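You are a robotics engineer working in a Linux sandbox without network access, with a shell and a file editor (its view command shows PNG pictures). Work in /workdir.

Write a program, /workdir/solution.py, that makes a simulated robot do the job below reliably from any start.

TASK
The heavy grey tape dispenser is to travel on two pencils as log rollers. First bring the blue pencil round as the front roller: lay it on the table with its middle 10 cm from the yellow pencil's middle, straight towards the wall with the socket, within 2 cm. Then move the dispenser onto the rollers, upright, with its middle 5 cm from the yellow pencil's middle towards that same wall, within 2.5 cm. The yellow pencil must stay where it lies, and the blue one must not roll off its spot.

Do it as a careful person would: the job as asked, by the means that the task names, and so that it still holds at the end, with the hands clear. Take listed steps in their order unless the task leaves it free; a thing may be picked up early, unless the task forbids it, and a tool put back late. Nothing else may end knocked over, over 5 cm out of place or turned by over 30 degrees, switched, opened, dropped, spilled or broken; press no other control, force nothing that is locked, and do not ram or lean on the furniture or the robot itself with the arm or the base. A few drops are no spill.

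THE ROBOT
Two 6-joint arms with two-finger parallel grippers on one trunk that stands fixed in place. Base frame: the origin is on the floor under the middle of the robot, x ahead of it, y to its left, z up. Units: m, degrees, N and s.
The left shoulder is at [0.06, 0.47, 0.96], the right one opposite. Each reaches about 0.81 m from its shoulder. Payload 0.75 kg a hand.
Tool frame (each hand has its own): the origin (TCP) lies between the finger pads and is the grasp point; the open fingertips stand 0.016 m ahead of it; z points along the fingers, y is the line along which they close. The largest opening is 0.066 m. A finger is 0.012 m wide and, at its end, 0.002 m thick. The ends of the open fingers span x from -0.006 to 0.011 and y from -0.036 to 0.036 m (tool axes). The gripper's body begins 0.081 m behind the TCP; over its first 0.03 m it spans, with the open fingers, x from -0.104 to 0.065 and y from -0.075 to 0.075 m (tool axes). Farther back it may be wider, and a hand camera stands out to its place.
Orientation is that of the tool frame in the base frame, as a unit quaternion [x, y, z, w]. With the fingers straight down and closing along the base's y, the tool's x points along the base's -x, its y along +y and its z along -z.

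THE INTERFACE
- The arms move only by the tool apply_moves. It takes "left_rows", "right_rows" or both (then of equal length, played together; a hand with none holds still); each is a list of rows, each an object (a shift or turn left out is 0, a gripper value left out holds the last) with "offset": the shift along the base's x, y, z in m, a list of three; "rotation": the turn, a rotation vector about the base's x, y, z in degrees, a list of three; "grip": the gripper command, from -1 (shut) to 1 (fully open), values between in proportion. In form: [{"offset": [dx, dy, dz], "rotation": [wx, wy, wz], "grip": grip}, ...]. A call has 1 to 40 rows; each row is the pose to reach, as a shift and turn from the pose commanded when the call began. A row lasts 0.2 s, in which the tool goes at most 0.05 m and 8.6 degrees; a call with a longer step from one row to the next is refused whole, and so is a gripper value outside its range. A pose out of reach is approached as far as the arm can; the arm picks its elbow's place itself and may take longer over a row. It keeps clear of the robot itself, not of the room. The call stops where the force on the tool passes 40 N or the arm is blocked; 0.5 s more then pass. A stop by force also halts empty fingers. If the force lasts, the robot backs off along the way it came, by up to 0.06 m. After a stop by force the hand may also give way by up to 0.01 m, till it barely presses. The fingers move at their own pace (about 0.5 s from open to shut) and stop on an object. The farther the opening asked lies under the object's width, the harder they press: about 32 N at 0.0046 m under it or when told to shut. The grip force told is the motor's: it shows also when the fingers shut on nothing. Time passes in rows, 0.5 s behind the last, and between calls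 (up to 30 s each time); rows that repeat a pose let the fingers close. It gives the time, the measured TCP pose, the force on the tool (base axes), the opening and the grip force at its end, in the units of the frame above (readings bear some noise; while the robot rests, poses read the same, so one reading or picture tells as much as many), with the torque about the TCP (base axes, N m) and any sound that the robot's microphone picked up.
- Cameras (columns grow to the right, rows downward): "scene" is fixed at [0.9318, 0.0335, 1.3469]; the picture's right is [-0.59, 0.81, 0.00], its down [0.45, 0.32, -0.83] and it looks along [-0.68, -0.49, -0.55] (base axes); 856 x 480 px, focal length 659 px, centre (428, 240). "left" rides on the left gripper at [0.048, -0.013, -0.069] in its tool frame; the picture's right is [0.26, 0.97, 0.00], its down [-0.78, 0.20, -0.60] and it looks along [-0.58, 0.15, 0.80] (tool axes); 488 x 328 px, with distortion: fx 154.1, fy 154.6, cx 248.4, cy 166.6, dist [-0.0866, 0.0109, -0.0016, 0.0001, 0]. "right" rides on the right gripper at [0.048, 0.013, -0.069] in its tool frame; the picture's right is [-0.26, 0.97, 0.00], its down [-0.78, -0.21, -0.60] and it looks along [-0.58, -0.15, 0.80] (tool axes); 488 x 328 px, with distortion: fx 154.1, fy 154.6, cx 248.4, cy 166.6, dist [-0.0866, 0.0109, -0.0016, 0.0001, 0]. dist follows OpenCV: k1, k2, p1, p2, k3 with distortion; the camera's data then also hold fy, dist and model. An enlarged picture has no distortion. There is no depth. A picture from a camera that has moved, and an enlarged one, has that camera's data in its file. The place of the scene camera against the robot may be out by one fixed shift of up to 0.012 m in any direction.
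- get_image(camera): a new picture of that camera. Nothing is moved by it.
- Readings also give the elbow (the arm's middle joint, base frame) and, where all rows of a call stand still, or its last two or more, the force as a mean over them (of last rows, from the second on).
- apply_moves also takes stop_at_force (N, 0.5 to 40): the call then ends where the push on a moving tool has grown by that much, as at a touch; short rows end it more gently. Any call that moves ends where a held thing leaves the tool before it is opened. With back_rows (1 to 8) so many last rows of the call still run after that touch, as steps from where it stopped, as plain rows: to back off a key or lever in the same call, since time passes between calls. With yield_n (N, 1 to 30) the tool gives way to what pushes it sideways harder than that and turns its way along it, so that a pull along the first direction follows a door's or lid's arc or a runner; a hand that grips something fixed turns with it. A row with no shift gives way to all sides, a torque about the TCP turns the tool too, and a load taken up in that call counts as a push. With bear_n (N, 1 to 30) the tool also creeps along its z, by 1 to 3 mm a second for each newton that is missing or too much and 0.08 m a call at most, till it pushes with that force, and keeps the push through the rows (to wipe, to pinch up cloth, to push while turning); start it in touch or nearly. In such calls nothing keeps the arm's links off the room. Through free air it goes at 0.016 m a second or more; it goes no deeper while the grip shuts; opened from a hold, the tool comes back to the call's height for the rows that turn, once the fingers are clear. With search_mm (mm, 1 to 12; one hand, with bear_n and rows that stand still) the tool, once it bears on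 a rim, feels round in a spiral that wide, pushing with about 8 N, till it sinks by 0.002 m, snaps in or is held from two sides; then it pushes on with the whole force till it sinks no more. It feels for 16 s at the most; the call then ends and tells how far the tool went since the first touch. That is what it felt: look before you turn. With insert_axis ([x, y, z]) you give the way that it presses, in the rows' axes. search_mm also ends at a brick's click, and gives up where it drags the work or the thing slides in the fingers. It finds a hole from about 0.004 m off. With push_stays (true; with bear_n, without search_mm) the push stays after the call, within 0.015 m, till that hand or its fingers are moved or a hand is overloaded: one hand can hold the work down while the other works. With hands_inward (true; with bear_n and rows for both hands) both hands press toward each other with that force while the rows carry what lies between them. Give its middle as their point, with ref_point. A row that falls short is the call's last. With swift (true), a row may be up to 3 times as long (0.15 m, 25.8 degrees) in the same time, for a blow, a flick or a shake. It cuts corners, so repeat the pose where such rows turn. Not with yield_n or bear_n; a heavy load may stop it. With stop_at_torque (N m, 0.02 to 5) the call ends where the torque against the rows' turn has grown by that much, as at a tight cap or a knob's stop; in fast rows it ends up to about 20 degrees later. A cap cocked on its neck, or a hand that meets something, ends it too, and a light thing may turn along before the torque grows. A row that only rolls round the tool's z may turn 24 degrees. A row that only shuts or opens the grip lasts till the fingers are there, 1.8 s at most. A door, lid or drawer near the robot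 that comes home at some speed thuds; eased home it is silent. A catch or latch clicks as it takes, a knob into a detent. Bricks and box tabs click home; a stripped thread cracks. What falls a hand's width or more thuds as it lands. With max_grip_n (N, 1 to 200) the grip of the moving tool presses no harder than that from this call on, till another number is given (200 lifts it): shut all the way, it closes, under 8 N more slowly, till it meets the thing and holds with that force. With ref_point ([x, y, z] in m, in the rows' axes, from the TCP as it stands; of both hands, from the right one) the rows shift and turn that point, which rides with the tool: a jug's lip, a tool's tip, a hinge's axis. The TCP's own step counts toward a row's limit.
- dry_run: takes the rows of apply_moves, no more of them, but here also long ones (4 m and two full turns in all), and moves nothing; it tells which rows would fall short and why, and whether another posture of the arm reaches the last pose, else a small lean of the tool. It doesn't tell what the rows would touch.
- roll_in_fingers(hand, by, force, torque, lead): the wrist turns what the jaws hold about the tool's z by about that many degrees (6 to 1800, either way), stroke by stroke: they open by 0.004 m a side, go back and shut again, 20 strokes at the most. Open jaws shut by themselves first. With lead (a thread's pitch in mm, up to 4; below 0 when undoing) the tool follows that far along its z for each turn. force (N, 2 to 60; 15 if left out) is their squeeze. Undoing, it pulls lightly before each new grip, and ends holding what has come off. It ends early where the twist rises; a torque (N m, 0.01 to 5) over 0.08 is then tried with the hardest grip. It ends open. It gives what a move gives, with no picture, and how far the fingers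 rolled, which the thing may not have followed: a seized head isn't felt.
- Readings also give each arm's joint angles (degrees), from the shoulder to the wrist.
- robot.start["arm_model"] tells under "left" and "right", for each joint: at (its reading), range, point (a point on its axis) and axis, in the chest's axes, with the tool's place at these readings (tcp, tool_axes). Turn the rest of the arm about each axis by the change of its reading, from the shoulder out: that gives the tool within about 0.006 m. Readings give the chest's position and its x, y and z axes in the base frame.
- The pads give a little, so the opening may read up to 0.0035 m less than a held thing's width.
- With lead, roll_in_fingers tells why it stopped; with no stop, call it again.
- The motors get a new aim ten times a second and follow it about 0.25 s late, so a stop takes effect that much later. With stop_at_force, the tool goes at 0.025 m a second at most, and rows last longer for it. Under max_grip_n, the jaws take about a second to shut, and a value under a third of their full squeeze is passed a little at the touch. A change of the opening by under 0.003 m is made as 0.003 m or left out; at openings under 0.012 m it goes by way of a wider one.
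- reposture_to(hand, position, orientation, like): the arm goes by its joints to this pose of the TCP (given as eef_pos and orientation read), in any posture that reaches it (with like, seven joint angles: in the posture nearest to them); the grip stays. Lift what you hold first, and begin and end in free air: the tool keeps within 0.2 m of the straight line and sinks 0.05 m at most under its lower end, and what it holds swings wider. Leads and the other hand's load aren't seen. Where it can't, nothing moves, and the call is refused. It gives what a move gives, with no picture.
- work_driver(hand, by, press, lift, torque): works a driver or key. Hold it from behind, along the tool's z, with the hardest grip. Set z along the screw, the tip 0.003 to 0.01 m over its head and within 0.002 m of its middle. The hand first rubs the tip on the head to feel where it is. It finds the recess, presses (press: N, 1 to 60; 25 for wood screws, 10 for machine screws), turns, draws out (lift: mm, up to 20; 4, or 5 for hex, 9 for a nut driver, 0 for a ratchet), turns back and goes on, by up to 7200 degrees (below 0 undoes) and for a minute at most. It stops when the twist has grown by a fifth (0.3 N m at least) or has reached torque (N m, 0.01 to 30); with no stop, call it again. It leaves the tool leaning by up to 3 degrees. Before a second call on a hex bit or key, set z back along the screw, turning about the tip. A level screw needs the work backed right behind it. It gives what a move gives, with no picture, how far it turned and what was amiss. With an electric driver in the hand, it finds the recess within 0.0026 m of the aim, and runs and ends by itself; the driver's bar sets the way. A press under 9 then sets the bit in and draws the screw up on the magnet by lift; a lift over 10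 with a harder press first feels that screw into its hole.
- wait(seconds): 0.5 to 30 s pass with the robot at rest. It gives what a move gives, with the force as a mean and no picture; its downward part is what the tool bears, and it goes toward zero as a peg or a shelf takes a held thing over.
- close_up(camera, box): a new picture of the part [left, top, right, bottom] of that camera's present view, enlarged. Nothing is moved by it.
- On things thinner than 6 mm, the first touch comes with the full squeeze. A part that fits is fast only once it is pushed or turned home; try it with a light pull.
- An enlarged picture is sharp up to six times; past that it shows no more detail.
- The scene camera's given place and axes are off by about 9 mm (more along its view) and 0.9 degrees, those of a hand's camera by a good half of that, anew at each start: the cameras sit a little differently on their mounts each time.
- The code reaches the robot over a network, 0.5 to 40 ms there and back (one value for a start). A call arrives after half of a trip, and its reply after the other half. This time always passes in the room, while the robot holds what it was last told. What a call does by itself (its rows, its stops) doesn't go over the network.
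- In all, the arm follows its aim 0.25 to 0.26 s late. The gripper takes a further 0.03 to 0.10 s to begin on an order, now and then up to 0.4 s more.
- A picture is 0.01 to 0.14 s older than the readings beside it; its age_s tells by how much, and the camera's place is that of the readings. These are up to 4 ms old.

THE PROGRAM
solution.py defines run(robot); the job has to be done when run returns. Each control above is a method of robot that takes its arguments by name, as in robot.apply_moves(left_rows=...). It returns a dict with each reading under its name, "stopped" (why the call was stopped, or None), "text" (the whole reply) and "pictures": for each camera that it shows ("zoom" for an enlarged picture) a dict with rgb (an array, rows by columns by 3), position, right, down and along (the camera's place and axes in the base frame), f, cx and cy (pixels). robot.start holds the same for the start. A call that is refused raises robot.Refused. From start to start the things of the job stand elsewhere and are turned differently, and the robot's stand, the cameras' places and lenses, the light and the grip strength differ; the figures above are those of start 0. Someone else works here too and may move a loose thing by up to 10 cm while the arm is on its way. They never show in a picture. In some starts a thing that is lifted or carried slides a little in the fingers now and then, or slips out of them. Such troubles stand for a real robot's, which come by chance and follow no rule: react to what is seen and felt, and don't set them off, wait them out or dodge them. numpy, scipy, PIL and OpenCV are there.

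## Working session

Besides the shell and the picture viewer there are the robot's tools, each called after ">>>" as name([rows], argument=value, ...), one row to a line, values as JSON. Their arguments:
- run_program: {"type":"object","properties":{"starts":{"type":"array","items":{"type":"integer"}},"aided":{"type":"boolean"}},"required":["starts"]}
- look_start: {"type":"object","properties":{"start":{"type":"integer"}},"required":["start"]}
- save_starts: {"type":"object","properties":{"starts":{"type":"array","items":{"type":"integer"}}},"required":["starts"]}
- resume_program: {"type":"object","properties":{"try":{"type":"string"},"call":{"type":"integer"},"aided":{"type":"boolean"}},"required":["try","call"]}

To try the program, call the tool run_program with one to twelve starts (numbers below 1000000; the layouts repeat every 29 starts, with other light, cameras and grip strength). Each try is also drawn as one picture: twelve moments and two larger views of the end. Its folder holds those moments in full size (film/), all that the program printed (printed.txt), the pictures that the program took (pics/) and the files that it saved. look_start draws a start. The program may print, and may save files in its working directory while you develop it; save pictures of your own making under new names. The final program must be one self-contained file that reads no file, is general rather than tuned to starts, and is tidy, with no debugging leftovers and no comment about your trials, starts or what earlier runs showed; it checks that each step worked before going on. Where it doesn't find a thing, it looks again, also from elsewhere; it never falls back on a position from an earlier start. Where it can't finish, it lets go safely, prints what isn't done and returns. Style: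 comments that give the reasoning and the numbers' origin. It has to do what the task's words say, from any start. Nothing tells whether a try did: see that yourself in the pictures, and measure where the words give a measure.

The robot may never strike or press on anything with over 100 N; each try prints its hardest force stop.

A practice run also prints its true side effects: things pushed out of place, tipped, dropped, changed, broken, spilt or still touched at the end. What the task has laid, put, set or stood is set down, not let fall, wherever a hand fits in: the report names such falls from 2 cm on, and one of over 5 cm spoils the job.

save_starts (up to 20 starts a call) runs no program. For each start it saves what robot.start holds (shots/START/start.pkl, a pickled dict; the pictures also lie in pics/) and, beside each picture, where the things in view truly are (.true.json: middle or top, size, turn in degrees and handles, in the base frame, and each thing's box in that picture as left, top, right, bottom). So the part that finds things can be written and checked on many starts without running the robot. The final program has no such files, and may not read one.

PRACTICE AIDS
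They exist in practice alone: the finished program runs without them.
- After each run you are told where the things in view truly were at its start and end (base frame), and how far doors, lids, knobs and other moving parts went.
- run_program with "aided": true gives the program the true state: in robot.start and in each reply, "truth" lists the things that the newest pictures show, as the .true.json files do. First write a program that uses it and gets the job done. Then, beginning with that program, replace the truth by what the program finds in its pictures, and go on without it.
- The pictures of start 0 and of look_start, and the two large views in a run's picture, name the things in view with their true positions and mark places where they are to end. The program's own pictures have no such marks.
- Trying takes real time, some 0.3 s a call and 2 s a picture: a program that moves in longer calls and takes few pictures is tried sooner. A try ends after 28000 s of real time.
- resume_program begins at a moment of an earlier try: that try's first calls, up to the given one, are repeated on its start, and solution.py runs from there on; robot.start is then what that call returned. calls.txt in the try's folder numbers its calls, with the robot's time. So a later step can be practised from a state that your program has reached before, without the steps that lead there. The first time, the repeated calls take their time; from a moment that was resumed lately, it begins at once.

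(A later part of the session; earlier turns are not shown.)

```bash
cd /workdir && cat src/h_arm.py src/j_job.py
```

```text
# ---------------------------------------------------------------------------- arms

FULL_OPENING = 66 * MM


class Arm:
    """Moves one hand to where it truly should be, against the friction of its soft joints."""

    # How far each joint trails its command while it turns. The commands lead by that much.
    FRICTION = np.array([0.16, 0.9, 0.32, 0.4, 0.16, 0.12]) * DEG
    STRETCH = 0.597  # from shoulder to wrist at the most; the straight arm has 0.606

    def __init__(self, robot, side, belief):
        self.robot, self.side, self.belief = robot, side, belief
        self.kinematics = Kinematics(robot.start, side)
        self.shoulder = self.kinematics.points[1]
        self.wrist = carry(inverse(self.kinematics.tool), self.kinematics.points[4])
        self.lead = np.zeros(6)
        self.strain = np.zeros(6)  # how much farther the command lies where the hand presses
        self.read(robot.start)

    def read(self, reply):
        side = self.side
        self.told = pose_of(Rotation.from_quat(reply[f"{side}_orientation"]).as_matrix(),
                            reply[f"{side}_eef_pos"])
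        rounded = np.array(reply[f"{side}_joint angles"])[JOINTS] * DEG
        exact = self.kinematics.solve(self.told, rounded)
        self.angles = rounded if exact is None else exact
        self.opening = reply[f"{side}_gripper_width"]

    def tool(self, angles=None):
        """The true pose of the tool, as far as it is known."""
        angles = (self.angles if angles is None else angles) + self.belief[self.side, "offsets"]
        return nudged(self.kinematics.forward(angles), self.belief[self.side, "flex"])

    def angles_for(self, tool, near):
        """The readings at which the tool is truly at a pose, or as near as the arm stretches."""
        tool = nudged(tool, -self.belief[self.side, "flex"])
        stretch = carry(tool, self.wrist) - self.shoulder
        tool = shifted(tool, stretch * min(self.STRETCH / np.linalg.norm(stretch) - 1, 0))
        offsets = self.belief[self.side, "offsets"]
        angles = self.kinematics.solve(tool, near + offsets)
        return None if angles is None else angles - offsets

    def reaches(self, tool, laden=False):
        """Whether a pose leaves the joints room for their lead, and the elbow bent.

        The straighter the arm, the more of the joints' friction reads as force on the tool.
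        Under a load that would pass the 40 N stop with the elbow below about 40 degrees.
        """
        angles = self.angles_for(tool, self.angles)
        low, high = self.kinematics.limits.T
        return (angles is not None and angles[2] > (46 if laden else 38) * DEG
                and np.minimum(angles - low, high - angles).min() > 2.5 * DEG)

    def go(self, target, pace=25 * MM, opening=None, pressing=False):
        """Move to a pose by at most pace a row; gives what is left of the way (base axes)."""
        angles, lead, commands = self.angles + self.strain, self.lead, []
        start = self.tool(angles)
        gap = between(start, target)
        # The limits of a row are 50 mm and 8.6 degrees; a change of lead takes up the rest.
        count = int(max(np.linalg.norm(gap[:3]) / pace, np.linalg.norm(gap[3:]) / (5 * DEG))) + 1
        for share in np.arange(1, count + 1) / count:
            # The wrist goes straight, so all poses between two that are in reach are in reach.
            rotation = turn(share * gap[3:]) @ start[:3, :3]
            wrist = (1 - share) * carry(start, self.wrist) + share * carry(target, self.wrist)
            then = self.angles_for(pose_of(rotation, wrist - rotation @ self.wrist), angles)
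            if then is None:
                raise Setback(f"a pose is out of the {self.side} arm's reach")
            # The lead builds up over a short way, so that a tiny correction doesn't flip it.
            lead = np.clip(lead + 3 * (then - angles), -self.FRICTION, self.FRICTION)
            angles = then
            commands.append(angles + lead)
        self.send(commands + commands[-1:], lead, opening)
        if pressing:
            self.strain = angles - self.angles
        left = target[:3, 3] - self.tool()[:3, 3]
        note("go", self.side, target[:3, 3], "left", left / MM)  #DEV
        return left

    def grip(self, opening):
        """Move the fingers, and stand still till they are there (up to 1 s with their delay)."""
        strain = self.strain
        self.send([self.angles + self.lead + strain] * 4, self.lead, opening)
        self.strain = strain

    def relax(self):
        """Bring the command back to where the hand is, so that it stops pressing."""
        self.send([self.angles], np.zeros(6), None)

    def send(self, commands, lead, opening):
        before = self.tool()
        poses = [self.kinematics.forward(q) for q in [self.angles + self.lead + self.strain, *commands]]
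        self.lead, self.strain = lead, np.zeros(6)
        stopped = None
        while len(poses) > 1 and not stopped:
            rows = [{"offset": step[:3].tolist(), "rotation": (step[3:] / DEG).tolist()}
                    for step in (between(poses[0], pose) for pose in poses[1:41])]
            if opening is not None:
                rows[0]["grip"] = float(np.clip(2 * opening / FULL_OPENING - 1, -1, 1))
            reply = self.robot.apply_moves(**{f"{self.side}_rows": rows})
            self.read(reply)
            poses, stopped = poses[40:], reply["stopped"]
        way = between(before, self.tool())
        self.belief.arm_moved(self.side, np.linalg.norm(way * np.repeat([1, 0.2], 3)))
        if stopped:
            self.lead = np.zeros(6)
            raise Setback(f"the {self.side} arm stopped: {stopped}")

    def touch_down(self, landing, clear, press):
        """Feel down to a pose, from clear above it, till the hand falls short by press."""
        self.go(shifted(landing, UP * clear), pace=10 * MM)
        # The arm is a spring of about 1.6 N a mm, so a step adds 5 N at most.
        for height in np.arange(clear - 3 * MM, -25 * MM, -3 * MM):
            if -self.go(shifted(landing, UP * height), pressing=True)[2] > press:
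                return self.tool()[2, 3] - landing[2, 3]
        raise Setback("nothing was felt where the table should be")


# ---------------------------------------------------------------------------- the job

AHEAD = {"yellow": 0.0, "blue": 0.10, "dispenser": 0.05}  # towards the wall, from the task
CARRY_HEIGHT = 30 * MM  # clears the rollers with a sagging load, and is no height to fall from
CLEAR = 85 * MM  # drawn back so far from a hold, the fingertips are above the roll of tape


def hold_on(name, lean, flip):
    """The tool's pose in the frame of a thing held by its middle. It leans about the jaws' line."""
    rotation = turn(UP * flip) @ turn([0, -lean, 0]) @ FINGERS_DOWN
    if name == "dispenser":
        # The flanks are 39 mm high there. A leaning hand holds a little higher and nearer to
        # the cutter, which then passes 1 cm under the hand's camera.
        return pose_of(rotation, (UP * 24 + np.array([-15, 0, 10]) * np.sin(lean)) * MM)
    # The fingertips' ends, 11 mm wide about tool x = 2.5 mm, stand on the table by a corner.
    return pose_of(rotation, UP * 5.5 * MM * abs(np.sin(lean)) - rotation @ [2.5 * MM, 0, TIP_AHEAD])


def aloft(place):
    return on_table(*place[:2, 3], yaw_of(place), CARRY_HEIGHT)


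def gap_to(dispenser, points):
    """The least distance from the dispenser's footprint to some points."""
    outside = np.abs(carry(inverse(dispenser), points))[..., :2] - DISPENSER_SIZE[:2] / 2
    return np.linalg.norm(np.maximum(outside, 0), axis=-1).min()


def pencil_line(pose):
    return carry(pose, np.outer(np.linspace(-1, 1, 44), [PENCIL_HALF, 0, 0]))


class Job:
    def __init__(self, robot):
        self.robot, self.belief = robot, Belief()
        self.arms = {side: Arm(robot, side, self.belief) for side in SIDES}
        self.eyes = Eyes(robot, self.belief, self.arms)
        self.parked = set()
        self.arm = None  # the one that is over the table
        self.held = None  # the name of what it holds, and the hold
        self.unchecked = set()  # things that may have moved since they were last seen
        self.home_is_fixed = False
        self.lost_sight = False

    # ------------------------------------------------------------------------ finding things

    def use(self, arm):
        """Give the table to one arm, or to none: the others wait high before their shoulders."""
        for other in self.arms.values():
            if other is not arm and other not in self.parked:
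                self.arm = other
                other.go(pose_of(FINGERS_DOWN, other.shoulder + [0.24, 0, 0.09]))
                self.parked.add(other)
        self.parked.discard(arm)
        self.arm = arm

    def vantage(self, arm, place, distance=0.2):
        """A pose that looks down on a place, lengthwise, leaning outward if it must; or None."""
        outward = unit((place[:3, 3] - arm.shoulder) * [1, 1, 0])
        upright = turn(UP * (yaw_of(place) + np.pi * (place[:3, 0] @ outward < 0))) @ FINGERS_DOWN
        for lean in np.arange(0, 41, 4) * DEG:
            pose = backed(pose_of(turn(np.cross(outward, UP) * lean) @ upright, place[:3, 3]), distance)
            if arm.reaches(pose):
                return pose
        return None

    def arms_by_nearness(self, place):
        return sorted(self.arms.values(), key=lambda arm: np.linalg.norm(place[:3, 3] - arm.shoulder))

    def search(self, name, around):
        """Look for a thing ever farther from a place: by the scene camera, then from the hands."""
        steps = [(x, y, 0) for x in (0, -0.15, 0.15) for y in (0, -0.15, 0.15, -0.3, 0.3)]
        spots = [shifted(around, step) for step in sorted(steps, key=np.linalg.norm)]
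        spots = [spot for spot in spots if in_work_space(spot[:3, 3])]
        if any(self.eyes.spot(name, "scene", spot, 0.12) for spot in spots):
            return
        for spot in spots:
            for arm in self.arms_by_nearness(spot):
                pose = self.vantage(arm, spot, 0.27)
                if pose is not None:
                    self.use(arm)
                    arm.go(pose)
                    if self.eyes.spot(name, arm.side, spot, 0.12) or self.eyes.spot(name, "scene", spot, 0.12):
                        return
        raise Setback(f"the {name} is nowhere to be seen")

    def find_all(self):
        """The first pictures give hints; each thing is then seen whole in a picture of its own."""
        hands = np.mean([arm.tool()[:2, 3] for arm in self.arms.values()], axis=0)
        self.use(None)
        picture = self.robot.get_image(camera="scene")["pictures"]["scene"]
        views = [View(picture, self.eyes.camera_pose("scene", picture)()), self.eyes.first["scene"]]
        hints = {}
        for name in THINGS:
            for view in views:
                middle, radius = np.array([0.5, 0, TABLE_Z]), 1.1  # all that the arms reach
                hint = (find_dispenser(view, middle, radius) if name == "dispenser"
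                        else find_pencil(view, name, middle, radius))
                if hint:
                    hints[name] = on_table(*hint.pose[:2, 3], yaw_of(hint.pose))
                    if self.eyes.spot(name, "scene", hints[name], 0.04):
                        break
        for name in sorted(THINGS, key=lambda name: name not in hints):
            if name not in self.belief.known:
                others = [self.belief.place(other) for other in THINGS if other in self.belief.known]
                self.search(name, others[0] if others else hints.get(name, on_table(*hands, 0)))

    def inspect(self, name, arm=None):
        """Measure a thing from above, and tick off the others that show where they were."""
        before = {other: self.belief.place(other) for other in THINGS}
        if arm is None:  # beyond 0.7 m, the arm that is already there would look too flatly
            near = self.arm and np.linalg.norm((before[name][:3, 3] - self.arm.shoulder)[:2]) < 0.7
            arm = self.arm if near else self.arms_by_nearness(before[name])[0]
        pose, seen = self.vantage(arm, before[name]), []
        if pose is not None:
            self.use(arm)
            arm.go(pose, opening=FULL_OPENING)
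            self.eyes.see_fingertips(arm.side)
            seen = [other for other in THINGS if self.eyes.see(other, arm.side)]
        for other in seen:
            self.unchecked.discard(other)
            if distance_on_table(before[other], self.belief.place(other)) > 12 * MM:
                self.unchecked.add(other)  # to be confirmed from straight above its new place
        if name not in seen:
            self.search(name, before[name])
            self.unchecked.discard(name)

    # ------------------------------------------------------------------------ planning

    def goal(self, name):
        """Where a thing belongs, turned the nearer way round."""
        if not self.home_is_fixed:
            self.belief.mark_home()
        home = self.belief.place("home")
        wall = wrapped(yaw_of(home) + np.pi / 2, np.pi)
        yaw, height = (wall, ROLLER_HEIGHT) if name == "dispenser" else (wall + np.pi / 2, 0)
        now = yaw_of(self.belief.place(name))
        middle = home[:3, 3] + AHEAD[name] * turn(UP * wall)[:, 0]
        return on_table(*middle[:2], now + wrapped(yaw - now, np.pi), height)

    def plan(self, name, goal, most_lean):
        """The arm and the most upright hold that reach both the thing and its goal, or None."""
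        place = self.belief.place(name)
        for lean in np.arange(0, most_lean + DEG, 4 * DEG):
            for arm in self.arms_by_nearness(place):
                # The hand's camera looks outward, and the fingers lean that way.
                outward = sum(pose[:3, 0] @ unit(pose[:3, 3] - arm.shoulder) for pose in (place, goal))
                hold = hold_on(name, lean, np.pi * (outward < 0))
                if all(arm.reaches(pose @ hold, laden=True) and arm.reaches(aloft(pose) @ hold, laden=True)
                       and arm.reaches(backed(pose @ hold, CLEAR)) for pose in (goal, place)):
                    note("plan", name, arm.side, lean / DEG, goal[:3, 3])  #DEV
                    return arm, hold
        return None

    # ------------------------------------------------------------------------ handling

    def approach(self, name, hold, distances, opening):
        """Come down on a thing in stages, looking at it anew at each; gives the pose to hold it at."""
        arm, planned = self.arm, self.belief.place(name)
        for distance in distances:
            arm.go(backed(self.belief.place(name) @ hold, distance), 15 * MM, opening)
            self.eyes.see_fingertips(arm.side)
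            if not (self.eyes.see(name, arm.side) or self.eyes.see(name, "scene") or self.lost_sight):
                # If it is still there when seen from higher up, it was only hard to see from here.
                self.lost_sight = True
                raise Setback(f"the {name} is no longer under the hand")
            if distance_on_table(planned, self.belief.place(name)) > 15 * MM:
                raise Setback(f"the {name} has been moved")
        self.lost_sight = False
        return self.belief.place(name) @ hold

    def pick_pencil(self, name, hold):
        tool = self.approach(name, hold, (0.09, 0.04), opening=30 * MM)
        early = self.arm.touch_down(tool, clear=8 * MM, press=4 * MM)
        note("touch", early / MM)  #DEV
        self.arm.relax()
        self.shut_on(name, hold)

    def pick_dispenser(self, hold):
        arm = self.arm
        tool = self.approach("dispenser", hold, (0.12, CLEAR, 0.06), FULL_OPENING)
        # The fingertips pass the flanks' upper edges 32 mm before the hold; centre them above that.
        for distance in np.array([50, 46, 43, 40]) * MM:
            left = arm.go(backed(tool, distance), pace=5 * MM)
            if abs(left @ tool[:3, 1]) < 1.2 * MM:
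                break
        for distance in np.array([30, 20, 10, 0]) * MM:
            left = arm.go(backed(tool, distance), pace=5 * MM)
            if left @ tool[:3, 2] > 8 * MM:
                raise Setback("a finger came down on the dispenser")
        self.shut_on("dispenser", hold)

    def shut_on(self, name, hold):
        self.held = name, hold
        self.arm.grip(0)
        self.check_hold()

    def holding(self):
        # The opening reads up to 3.5 mm under a held thing's width.
        return -5 * MM < self.arm.opening - SIZES[self.held[0]][1] < 3 * MM

    def check_hold(self):
        if not self.holding():
            raise Setback(f"the {self.held[0]} is not in the fingers")

    def deliver(self, goal):
        """Carry what is held to its goal, low and in short legs, and set it down."""
        arm, (name, hold) = self.arm, self.held
        heavy = name == "dispenser"
        leg, pace = (12 * MM, 6 * MM) if heavy else (40 * MM, 10 * MM)
        first = self.eyes.tape_in_hand(arm.side, hold) if heavy else None
        place = self.belief.place(name)
        start = aloft(place)
        way = between(start, aloft(goal))
        legs = int(max(np.linalg.norm(way[:3]) / leg, np.linalg.norm(way[3:]) / (25 * DEG))) + 1
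        # Straight up first; levelling out then also makes up for the sag under the load.
        for pose in (pose_of(place[:3, :3], start[:3, 3]),
                     *(nudged(start, share * way) for share in np.linspace(0, 1, legs + 1))):
            arm.go(pose @ self.held[1], pace)
            self.check_hold()
            if first is not None:
                now = self.eyes.tape_in_hand(arm.side, hold)
                sunk, swung = (np.inf, 0) if now is None else first - now
                note("slid", np.array([sunk / MM, swung / DEG]))  #DEV
                if sunk > 18 * MM or abs(swung) > 20 * DEG:
                    raise Setback("the dispenser is sliding out of the fingers")
                if sunk > 3 * MM:
                    self.held = name, shifted(hold, UP * sunk)
        self.set_down(goal)

    def set_down(self, place):
        arm, (name, hold) = self.arm, self.held
        early = arm.touch_down(place @ hold, arm.tool()[2, 3] - (place @ hold)[2, 3] - 6 * MM,
                               press=(12 if name == "dispenser" else 5) * MM)
        note("touch", early / MM)  #DEV
        self.let_go(place[2, 3])

    def let_go(self, level):
        arm, (name, hold) = self.arm, self.held
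        arm.relax()
        place = arm.tool() @ inverse(hold)
        place[2, 3] = level
        self.belief.put(name, place, [8 * MM, 8 * MM, 4 * DEG, *Belief.ASKEW[3:]])
        arm.grip(SIZES[name][1] + 16 * MM)
        self.held = None
        if name == "dispenser":
            for roller in ("yellow", "blue"):
                self.belief.loosen(roller, [3 * MM, 3 * MM, 2 * DEG, 0, 0, 0])

    def clear_hand(self):
        """Put down what the hand may still hold, and draw it back along its fingers."""
        if self.held and self.holding():
            place = self.arm.tool() @ inverse(self.held[1])
            self.set_down(on_table(*place[:2, 3], yaw_of(place)))
        elif self.held:
            self.let_go(TABLE_Z)
        if self.arm:
            tool = self.arm.tool()
            for distance in np.array([15, 40, 80, 140]) * MM:
                if self.arm.tool()[2, 3] < TABLE_Z + 0.14:
                    self.arm.go(backed(tool, distance), pace=distance / 4 * 0.5 + 4 * MM)

    def move(self, name, goal_of, most_lean):
        """Take a thing to the pose that goal_of gives, which follows what is seen meanwhile."""
        plan = self.plan(name, goal_of(), most_lean)
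        if plan is None:
            return False
        arm, hold = plan
        self.inspect(name, arm)
        if self.arm is not arm or self.unchecked:
            return True  # things aren't where the plan took them to be: the next round plans anew
        self.unchecked.add(name)
        if name == "dispenser":
            self.home_is_fixed = True
            self.unchecked.update(THINGS)
            self.pick_dispenser(hold)
        else:
            self.pick_pencil(name, hold)
        self.deliver(goal_of())
        return True

    def off(self, name):
        return distance_on_table(self.belief.place(name), self.goal(name))

    def in_place(self, name):
        place, goal = self.belief.place(name), self.goal(name)
        # Well inside the task's 20 and 25 mm, as a place is seen to within some 4 mm.
        allowed = {"yellow": 12, "blue": 14 if self.home_is_fixed else 9, "dispenser": 15}[name] * MM
        if name == "dispenser":
            rollers = carry(inverse(place), [self.belief.place(roller)[:3, 3] for roller in ("yellow", "blue")])
            if np.abs(rollers[:, 0]).max() > DISPENSER_SIZE[0] / 2 - 2 * BEVEL:
                return False
        return distance_on_table(place, goal) < allowed and abs(wrapped(yaw_of(place) - yaw_of(goal))) < 15 * DEG

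    def lay(self, name):
        dispenser, place, goal = self.belief.place("dispenser"), self.belief.place(name), self.goal(name)
        way = [pencil_line(nudged(place, share * between(place, goal))) for share in np.linspace(0, 1, 20)]
        if gap_to(dispenser, way) < 4 * MM:
            aside = self.goal("dispenser")
            aside = aside @ pose_of(np.eye(3), [0, 0.15 * self.dispenser_side, -ROLLER_HEIGHT])
            self.shift_dispenser(lambda: aside)
        elif not self.move(name, lambda: self.goal(name), 40 * DEG):
            raise Setback(f"the {name} pencil is out of reach")

    def shift_dispenser(self, goal_of):
        goal = goal_of()
        near = goal[:3, 1] * np.sign(carry(inverse(goal), self.belief.place("dispenser")[:3, 3])[1])
        if not any(self.move("dispenser", lambda: shifted(goal_of(), near * short * MM), lean * DEG)
                   for short, lean in ((0, 20), (6, 28), (35, 20), (50, 28), (0, 40), (50, 40))):
            raise Setback("the dispenser is out of reach")

    def step(self):
        """Do the first thing that is still to be done; tells whether there was none."""
        self.clear_hand()
        if len(self.belief.known) < len(THINGS):
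            self.find_all()
            self.unchecked.add("blue")
            self.dispenser_side = np.sign(carry(inverse(self.goal("dispenser")), self.belief.place("dispenser")[:3, 3])[1])
        for name in 2 * ("dispenser", "blue", "yellow"):
            if name in self.unchecked:
                self.inspect(name)
        note("STATE", np.array([self.off(n) for n in THINGS]) / MM)  #DEV
        if not self.in_place("yellow"):
            self.lay("yellow")
        elif not self.in_place("blue"):
            self.lay("blue")
        elif not self.in_place("dispenser"):
            self.shift_dispenser(lambda: self.goal("dispenser"))
        else:
            return True
        return False


def run(robot):
    robot = watch(robot)  #DEV
    job = Job(robot)
    watch.job = job  #DEV
    done = False
    for _ in range(12):
        try:
            done = job.step()
        except (Setback, robot.Refused) as trouble:
            pass
            note("SETBACK", trouble)  #DEV
        if done:
            break
    job.clear_hand()
    job.use(None)
    print("done" if done else "not done")
    finish(job)  #DEV
```

```bash
cd /workdir && cat src/a_geom.py src/b_view.py src/c_pencil.py src/e_tips.py src/f_kin.py
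```

```text
import cv2
import numpy as np
from scipy.optimize import least_squares
from scipy.spatial.transform import Rotation

MM = 0.001
DEG = np.pi / 180
UP = np.array([0.0, 0.0, 1.0])
FINGERS_DOWN = np.diag([-1.0, 1.0, -1.0])  # tool axes; the hand's camera is on the -x side
TABLE_Z = 0.76  # height of the table's top; every landing on it is still made by touch
SIDES = ("left", "right")
THINGS = ("yellow", "blue", "dispenser")


class Setback(Exception):
    """A step didn't work out; the job looks at the table again and goes on from what it sees."""


# ---------------------------------------------------------------------------- geometry

def unit(v):
    return v / np.linalg.norm(v, axis=-1, keepdims=True)


def turn(vector):
    """Rotation matrix of a rotation vector (radians)."""
    return cv2.Rodrigues(np.asarray(vector, float))[0]


def turn_of(matrix):
    """Rotation vector (radians) of a rotation matrix."""
    return Rotation.from_matrix(matrix).as_rotvec()


def pose_of(rotation, position):
    pose = np.eye(4)
    pose[:3, :3], pose[:3, 3] = rotation, position
    return pose


def small_pose(six):
    """Pose from a shift and a rotation vector."""
    return pose_of(turn(six[3:]), six[:3])


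def inverse(pose):
    return pose_of(pose[:3, :3].T, -pose[:3, :3].T @ pose[:3, 3])


def carry(pose, points):
    """Points given in the frame of a pose, in the frame that the pose is given in."""
    return np.asarray(points) @ pose[:3, :3].T + pose[:3, 3]


def shifted(pose, shift):
    return pose_of(pose[:3, :3], pose[:3, 3] + shift)


def between(start, end):
    """Shift and rotation vector, in base axes, that lead from one pose to another."""
    return np.r_[end[:3, 3] - start[:3, 3], turn_of(end[:3, :3] @ start[:3, :3].T)]


def nudged(pose, six):
    """A pose moved by a shift and a rotation vector in base axes."""
    return pose_of(turn(six[3:]) @ pose[:3, :3], pose[:3, 3] + six[:3])


def backed(tool, distance):
    """A tool pose drawn back along the fingers."""
    return shifted(tool, -distance * tool[:3, 2])


def distance_on_table(a, b):
    return np.linalg.norm(a[:2, 3] - b[:2, 3])


def on_table(x, y, yaw, height=0.0):
    """Pose of an upright thing; its own origin is under its middle, its x along its length."""
    return pose_of(turn(UP * yaw), [x, y, TABLE_Z + height])


def yaw_of(pose):
    return np.arctan2(pose[1, 0], pose[0, 0])


def wrapped(angle, period=2 * np.pi):
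    return (angle + period / 2) % period - period / 2


# ---------------------------------------------------------------------------- pictures

def told_pose(picture):
    axes = np.column_stack([picture[k] for k in ("right", "down", "along")])
    return pose_of(Rotation.from_matrix(axes).as_matrix(), picture["position"])


class View:
    """A picture together with the best known pose of its camera."""

    def __init__(self, picture, pose):
        self.picture, self.pose = picture, pose
        # Log colours: their differences ignore shade, and the offset tames the grain in the dark.
        logs = np.log(picture["rgb"].astype(np.float32) + 8)
        self.logs = logs - self._wood(logs[::3, ::3].reshape(-1, 3))

    @staticmethod
    def _wood(logs):
        """Colour of the pale table. Taking colours relative to it cancels light and cast."""
        warmth = logs[:, 0] - logs[:, 2]
        warm = logs[(warmth > 0.2) & (warmth < 0.9) & (logs[:, 1] > logs[:, 2] + 0.1)]
        if len(warm) < 50:
            warm = logs
        level = np.percentile(warm[:, 1], 80)
        # Burnt-out pixels have lost their colour, so the hue is taken from those next in line.
        warm = warm[warm[:, 0] <= max(np.log(250 + 8), np.percentile(warm[:, 0], 30))]
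        hue = np.median(warm[warm[:, 1] >= np.percentile(warm[:, 1], 65)], axis=0)
        return (hue - hue[1] + level).astype(np.float32)

    def pixels(self, points):
        """Pixel positions of base-frame points; far outside for those behind the camera."""
        cam = self.picture
        local = carry(inverse(self.pose), points)
        depth = np.maximum(local[..., 2], 1e-4)
        x, y = local[..., 0] / depth, local[..., 1] / depth
        if "dist" in cam:
            k1, k2, p1, p2, k3 = cam["dist"]
            r2 = x * x + y * y
            gain = 1 + r2 * (k1 + r2 * (k2 + r2 * k3))
            x, y = (x * gain + 2 * p1 * x * y + p2 * (r2 + 2 * x * x),
                    y * gain + p1 * (r2 + 2 * y * y) + 2 * p2 * x * y)
        pixels = np.stack([cam["cx"] + cam["f"] * x, cam["cy"] + cam.get("fy", cam["f"]) * y], -1)
        return np.clip(pixels, -2e4, 2e4)

    def colours(self, points):
        """Relative log red, green and blue at a grid of points; NaN outside the picture."""
        at = (self.pixels(points) - 0.5).astype(np.float32)
        found = cv2.remap(self.logs, at.reshape(len(at), -1, 2), None, cv2.INTER_LINEAR,
                          borderMode=cv2.BORDER_CONSTANT, borderValue=(np.nan,) * 3)
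        return np.moveaxis(found.reshape(*at.shape[:-1], 3), -1, 0)

    def planes(self, points, directions):
        """Normals (camera axes) of the planes through the lens and lines of the room."""
        return unit(np.cross(points - self.pose[:3, 3], directions)) @ self.pose[:3, :3]

    def pixel_size(self, points):
        return carry(inverse(self.pose), points)[..., 2] / self.picture["f"]


def table_grid(centre, radius, step, height):
    """A square grid of points at some height over the table."""
    span = np.arange(-radius, radius, step)
    x, y = np.meshgrid(centre[0] + span, centre[1] + span)
    return np.stack([x, y, np.full_like(x, TABLE_Z + height)], -1)


def in_work_space(points):
    """Ahead of the robot's stand and within an arm's length of a shoulder (0.06, +-0.47)."""
    x, y = points[..., 0], points[..., 1]
    return (x > 0.18) & (np.hypot(x - 0.06, np.abs(y) - 0.47) < 0.85)


class Sighting:
    """What one picture tells of one thing: each model point lies in a plane through the lens."""

    def __init__(self, pose, points, normals, sigmas, whole=True):
        self.pose, self.whole = pose, whole
        self.points, self.normals, self.sigmas = map(np.array, (points, normals, sigmas))

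    def misfit(self, in_camera):
        """Distances from the planes, in sigmas, with the thing at this pose in camera axes."""
        return np.sum(carry(in_camera, self.points) * self.normals, axis=1) / self.sigmas


# ---------------------------------------------------------------------------- pencils

# A pencil is 172 mm long and 7.5 mm thick. Its own x runs from the middle to the point; the
# paint reaches from the ferrule to the sharpened cone.
PENCIL_HALF = 86 * MM
PENCIL_RADIUS = 3.7 * MM
ROLLER_HEIGHT = 2 * PENCIL_RADIUS
PAINT_FROM, PAINT_TO = -62.3 * MM, 72.6 * MM


def paint(colours, name):
    """From 0 (wood, grey or black) to 1 (this pencil's paint)."""
    red, green, blue = colours
    if name == "blue":  # grey is 0.5 bluer than the wood, the paint 1.3 and more
        amount = np.minimum((blue - red - 0.7) / 0.4, (blue - green - 0.4) / 0.25)
    else:  # the tape and the cone are up to 0.3 yellower than the wood, the paint 0.7 and more
        amount = np.minimum((green - blue - 0.25) / 0.3, (0.45 - (red - green)) / 0.2)
    return np.nan_to_num(np.clip(amount, 0, 1) * (np.fmax(green, blue) > -1.2))


def find_pencil(view, name, centre, radius):
    """The best sighting of a pencil lying on the table around a point, or None."""
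    grid = table_grid(centre, radius, 1.5 * MM, PENCIL_RADIUS)
    mask = cv2.blur(paint(view.colours(grid), name).astype(np.float32), (2, 2)) > 0.4
    count, labels, stats, _ = cv2.connectedComponentsWithStats(np.uint8(mask & in_work_space(grid)))
    best, best_score = None, 0
    for label in range(1, count):
        if stats[label, cv2.CC_STAT_AREA] < 30:  # less than 2 cm of half the pencil's width
            continue
        points = grid[labels == label]
        spread, axes = np.linalg.eigh(np.cov(points[:, :2].T))
        width, length = np.sqrt(12 * np.abs(spread))
        if width > 18 * MM or not max(2.2 * width, 20 * MM) < length < 190 * MM:
            continue
        score, sighting = trace_pencil(view, name, points.mean(0), np.r_[axes[:, 1], 0])
        if score > best_score:
            best, best_score = sighting, score
    return best


def trace_pencil(view, name, middle, along):
    """Follow a streak of paint both ways, across gaps; gives a score and the sighting."""
    s, t = np.arange(-170, 170.1, 0.5) * MM, np.arange(-11, 11.1, 0.5) * MM
    for _ in range(3):
        across = np.cross(UP, along)
        colours = view.colours(middle + s[:, None, None] * along + t[:, None] * across)
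        painted = paint(colours, name)
        on = cv2.morphologyEx((painted.sum(1) > 3).astype(np.uint8), cv2.MORPH_OPEN,
                              np.ones((21, 1))).ravel() > 0
        if on.sum() < 60:
            return 0, None
        # A facet that mirrors a lamp loses its colour, but outshines the wood on either side.
        beside = np.fmax(colours[2][:, :1], colours[2][:, -1:])
        glint = np.nan_to_num(np.clip((colours[2] - beside - 0.1) / 0.1, 0, 1))
        body = np.maximum(painted, glint)[on]
        slope, offset = np.polyfit(s[on], body @ t / body.sum(1), 1, w=body.sum(1))
        middle, along = middle + offset * across, unit(along + slope * across)

    core = colours[:, :, np.abs(t) <= 1.5 * MM].mean(2)
    widths = painted.sum(1)
    ends, kinds = [], []
    for last, way in ((np.flatnonzero(on)[0], -1), (np.flatnonzero(on)[-1], 1)):
        beyond = way * (s - s[last])
        full = np.median(widths[(beyond > -10 * MM) & (beyond < -4 * MM)])
        near = (beyond > -4.1 * MM) & (beyond < 2.1 * MM)
        end = s[last] + way * (np.minimum(widths[near] / full, 1).sum() * 0.5 - 4.25) * MM
        ends.append(end)
        kinds.append(pencil_end(core, way * (s - end)))

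    seen, length = ends[1] - ends[0], PAINT_TO - PAINT_FROM
    whole = set(kinds) == {"eraser", "point"}
    # 20 % is what a hand camera's unknown tilt and height can do to a length.
    if kinds[0] == kinds[1] or seen > 1.2 * length or seen < (0.8 if whole else 0.25) * length:
        return 0, None
    if kinds[0] == "point" or kinds[1] == "eraser":
        along, ends, kinds = -along, [-ends[1], -ends[0]], kinds[::-1]
    own = (PAINT_FROM, PAINT_TO)
    centre = np.mean([end - x for end, x, kind in zip(ends, own, kinds) if kind])
    pose = on_table(*(middle + centre * along)[:2], np.arctan2(along[1], along[0]))

    points, normals, sigmas = [], [], []
    for end, x, kind in zip(ends, own, kinds):
        spot = middle + end * along
        sigma = np.hypot(0.5 * MM, 0.5 * view.pixel_size(spot))
        on_axis = np.array([x if kind else end - centre, 0, PENCIL_RADIUS])
        points.append(on_axis)
        normals.append(view.planes(spot, along))
        sigmas.append(sigma)
        if kind:  # the paint's end is seen on the side of the pencil that faces the lens
            sideways = unit(np.cross(view.pose[:3, 3] - spot, along))
            points.append(on_axis + 0.8 * PENCIL_RADIUS * np.cross(along, sideways) @ pose[:3, :3])
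            normals.append(view.planes(spot, sideways))
            sigmas.append(sigma)
    return on.mean() + whole, Sighting(pose, points, normals, sigmas, whole)


def pencil_end(colours, beyond):
    """What follows the paint: "eraser", "point", or None where something else covers it."""
    def mean(start, stop):
        part = colours[:, (beyond > start * MM) & (beyond < stop * MM)]
        return part.mean(1) if part.size else np.full(3, np.nan)

    red, green, blue = mean(3, 8)  # 13 mm of steel ferrule or of orange cone
    far_red, far_green, _ = mean(15, 20)  # the pink eraser, or the table
    if far_red - far_green > 0.17 and red - blue < -0.1:
        return "eraser"
    if red - blue > 0.05 and red - green > 0.05 and red > -0.9 and far_red - far_green < 0.15:
        return "point"
    return None


def grain_direction(view, centre):
    """Yaw of the wood's grain around a point of the table, or None if it doesn't show."""
    red, green, blue = view.colours(table_grid(centre, 0.08, 0.5 * MM, 0))
    wood = (np.abs(red - blue) < 0.15) & (np.abs(green) < 0.5)
    wood = cv2.erode(cv2.medianBlur(wood.astype(np.uint8), 5), np.ones((31, 31))) > 0
    if wood.mean() < 0.1:
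        return None
    smooth = cv2.GaussianBlur(np.nan_to_num(green), (0, 0), 2)
    slopes = (cv2.Scharr(smooth, -1, 1, 0) + 1j * cv2.Scharr(smooth, -1, 0, 1))[wood]
    doubled = np.sum(slopes ** 2 / (np.abs(slopes) + 1e-6)) / np.sum(np.abs(slopes))
    return np.angle(doubled) / 2 + np.pi / 2 if abs(doubled) > 0.25 else None


# ---------------------------------------------------------------------------- fingertips

TIP_AHEAD = 16 * MM  # of the TCP
TIP_CORNER_X = 8 * MM  # the fingertip's corner on the camera's side, in the tool frame


def find_fingertips(view, tool, opening):
    """A sighting of the fingertips' inner corners, where they stand out against the table."""
    x, y = np.meshgrid(np.arange(-10, 26, 0.2) * MM, np.arange(-18, 20, 0.2) * MM, indexing="ij")
    points, normals = [], []
    for side in (-1, 1):
        grid = carry(tool, np.stack([x, side * (opening / 2 + y), np.full_like(x, TIP_AHEAD)], -1))
        light = view.colours(grid)[1]
        labels = cv2.connectedComponents(np.uint8(light < -0.75))[1]
        roots = labels[(labels > 0) & (x < 0) & (y > 10 * MM)]
        if not roots.size:
            continue
        finger = labels == np.bincount(roots).argmax()
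        corner = np.unravel_index(np.where(finger, x - y, -1).argmax(), x.shape)
        dx, dy = x - x[corner], y - y[corner]
        # A true corner fills up to a quarter of a small circle about it, on the finger's side.
        near = np.hypot(dx, dy) < 5 * MM
        inside = near & (dx < MM) & (dy > -MM)
        if (near.sum() < 1500 or (light[near & ~inside] > -0.75).mean() < 0.97
                or not 0.12 < finger[near].mean() < 0.35):
            continue
        for axis in tool[:3, :2].T:
            points.append([TIP_CORNER_X, side * opening / 2, TIP_AHEAD])
            normals.append(view.planes(grid[corner], axis))
        TIPLOG.append((side, x[corner] / MM, side * (opening / 2 + y[corner]) / MM))  #DEV
    if len(points) < 4:
        return None
    return Sighting(tool, points, normals, [0.25 * MM] * 4)


TIPLOG = []  #DEV
# ---------------------------------------------------------------------------- kinematics

JOINTS = [0, 1, 3, 4, 5, 6]  # the readings list seven joints, of which the third is fixed


class Kinematics:
    """Joint angles (radians) to tool pose and back, from the robot's own arm model."""

    def __init__(self, start, side):
        model = start["arm_model"][side]
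        chest = pose_of(np.transpose(start["chest axes"]), start["chest position"])
        self.at = np.array(model["at"])[JOINTS] * DEG
        self.limits = np.array(model["range"])[JOINTS] * DEG
        self.points = carry(chest, model["point"])[JOINTS]
        self.axes = unit(np.array(model["axis"])[JOINTS]) @ chest[:3, :3].T
        axes = Rotation.from_matrix(np.transpose(model["tool_axes"])).as_matrix()
        self.tool = chest @ pose_of(axes, model["tcp"])

    def chain(self, angles):
        """The tool's pose, and a point and the axis of each joint."""
        moved, points, axes = np.eye(4), [], []
        for point, axis, angle in zip(self.points, self.axes, angles - self.at):
            points.append(carry(moved, point))
            axes.append(moved[:3, :3] @ axis)
            rotation = turn(axis * angle)
            moved = moved @ pose_of(rotation, point - rotation @ point)
        return moved @ self.tool, np.array(points), np.array(axes)

    def forward(self, angles):
        return self.chain(angles)[0]

    def jacobian(self, angles):
        tool, points, axes = self.chain(angles)
        return np.c_[np.cross(axes, tool[:3, 3] - points), axes].T

    def solve(self, pose, angles):
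        """Joint angles near the given ones that put the tool at a pose, or None."""
        for _ in range(60):
            gap = between(self.forward(angles), pose)
            if np.abs(gap).max() < 1e-5:
                return angles
            jacobian = self.jacobian(angles)
            step = np.linalg.solve(jacobian.T @ jacobian + 1e-5 * np.eye(6), jacobian.T @ gap)
            angles = angles + step / max(1, np.abs(step).max() / 0.3)
        return None
```

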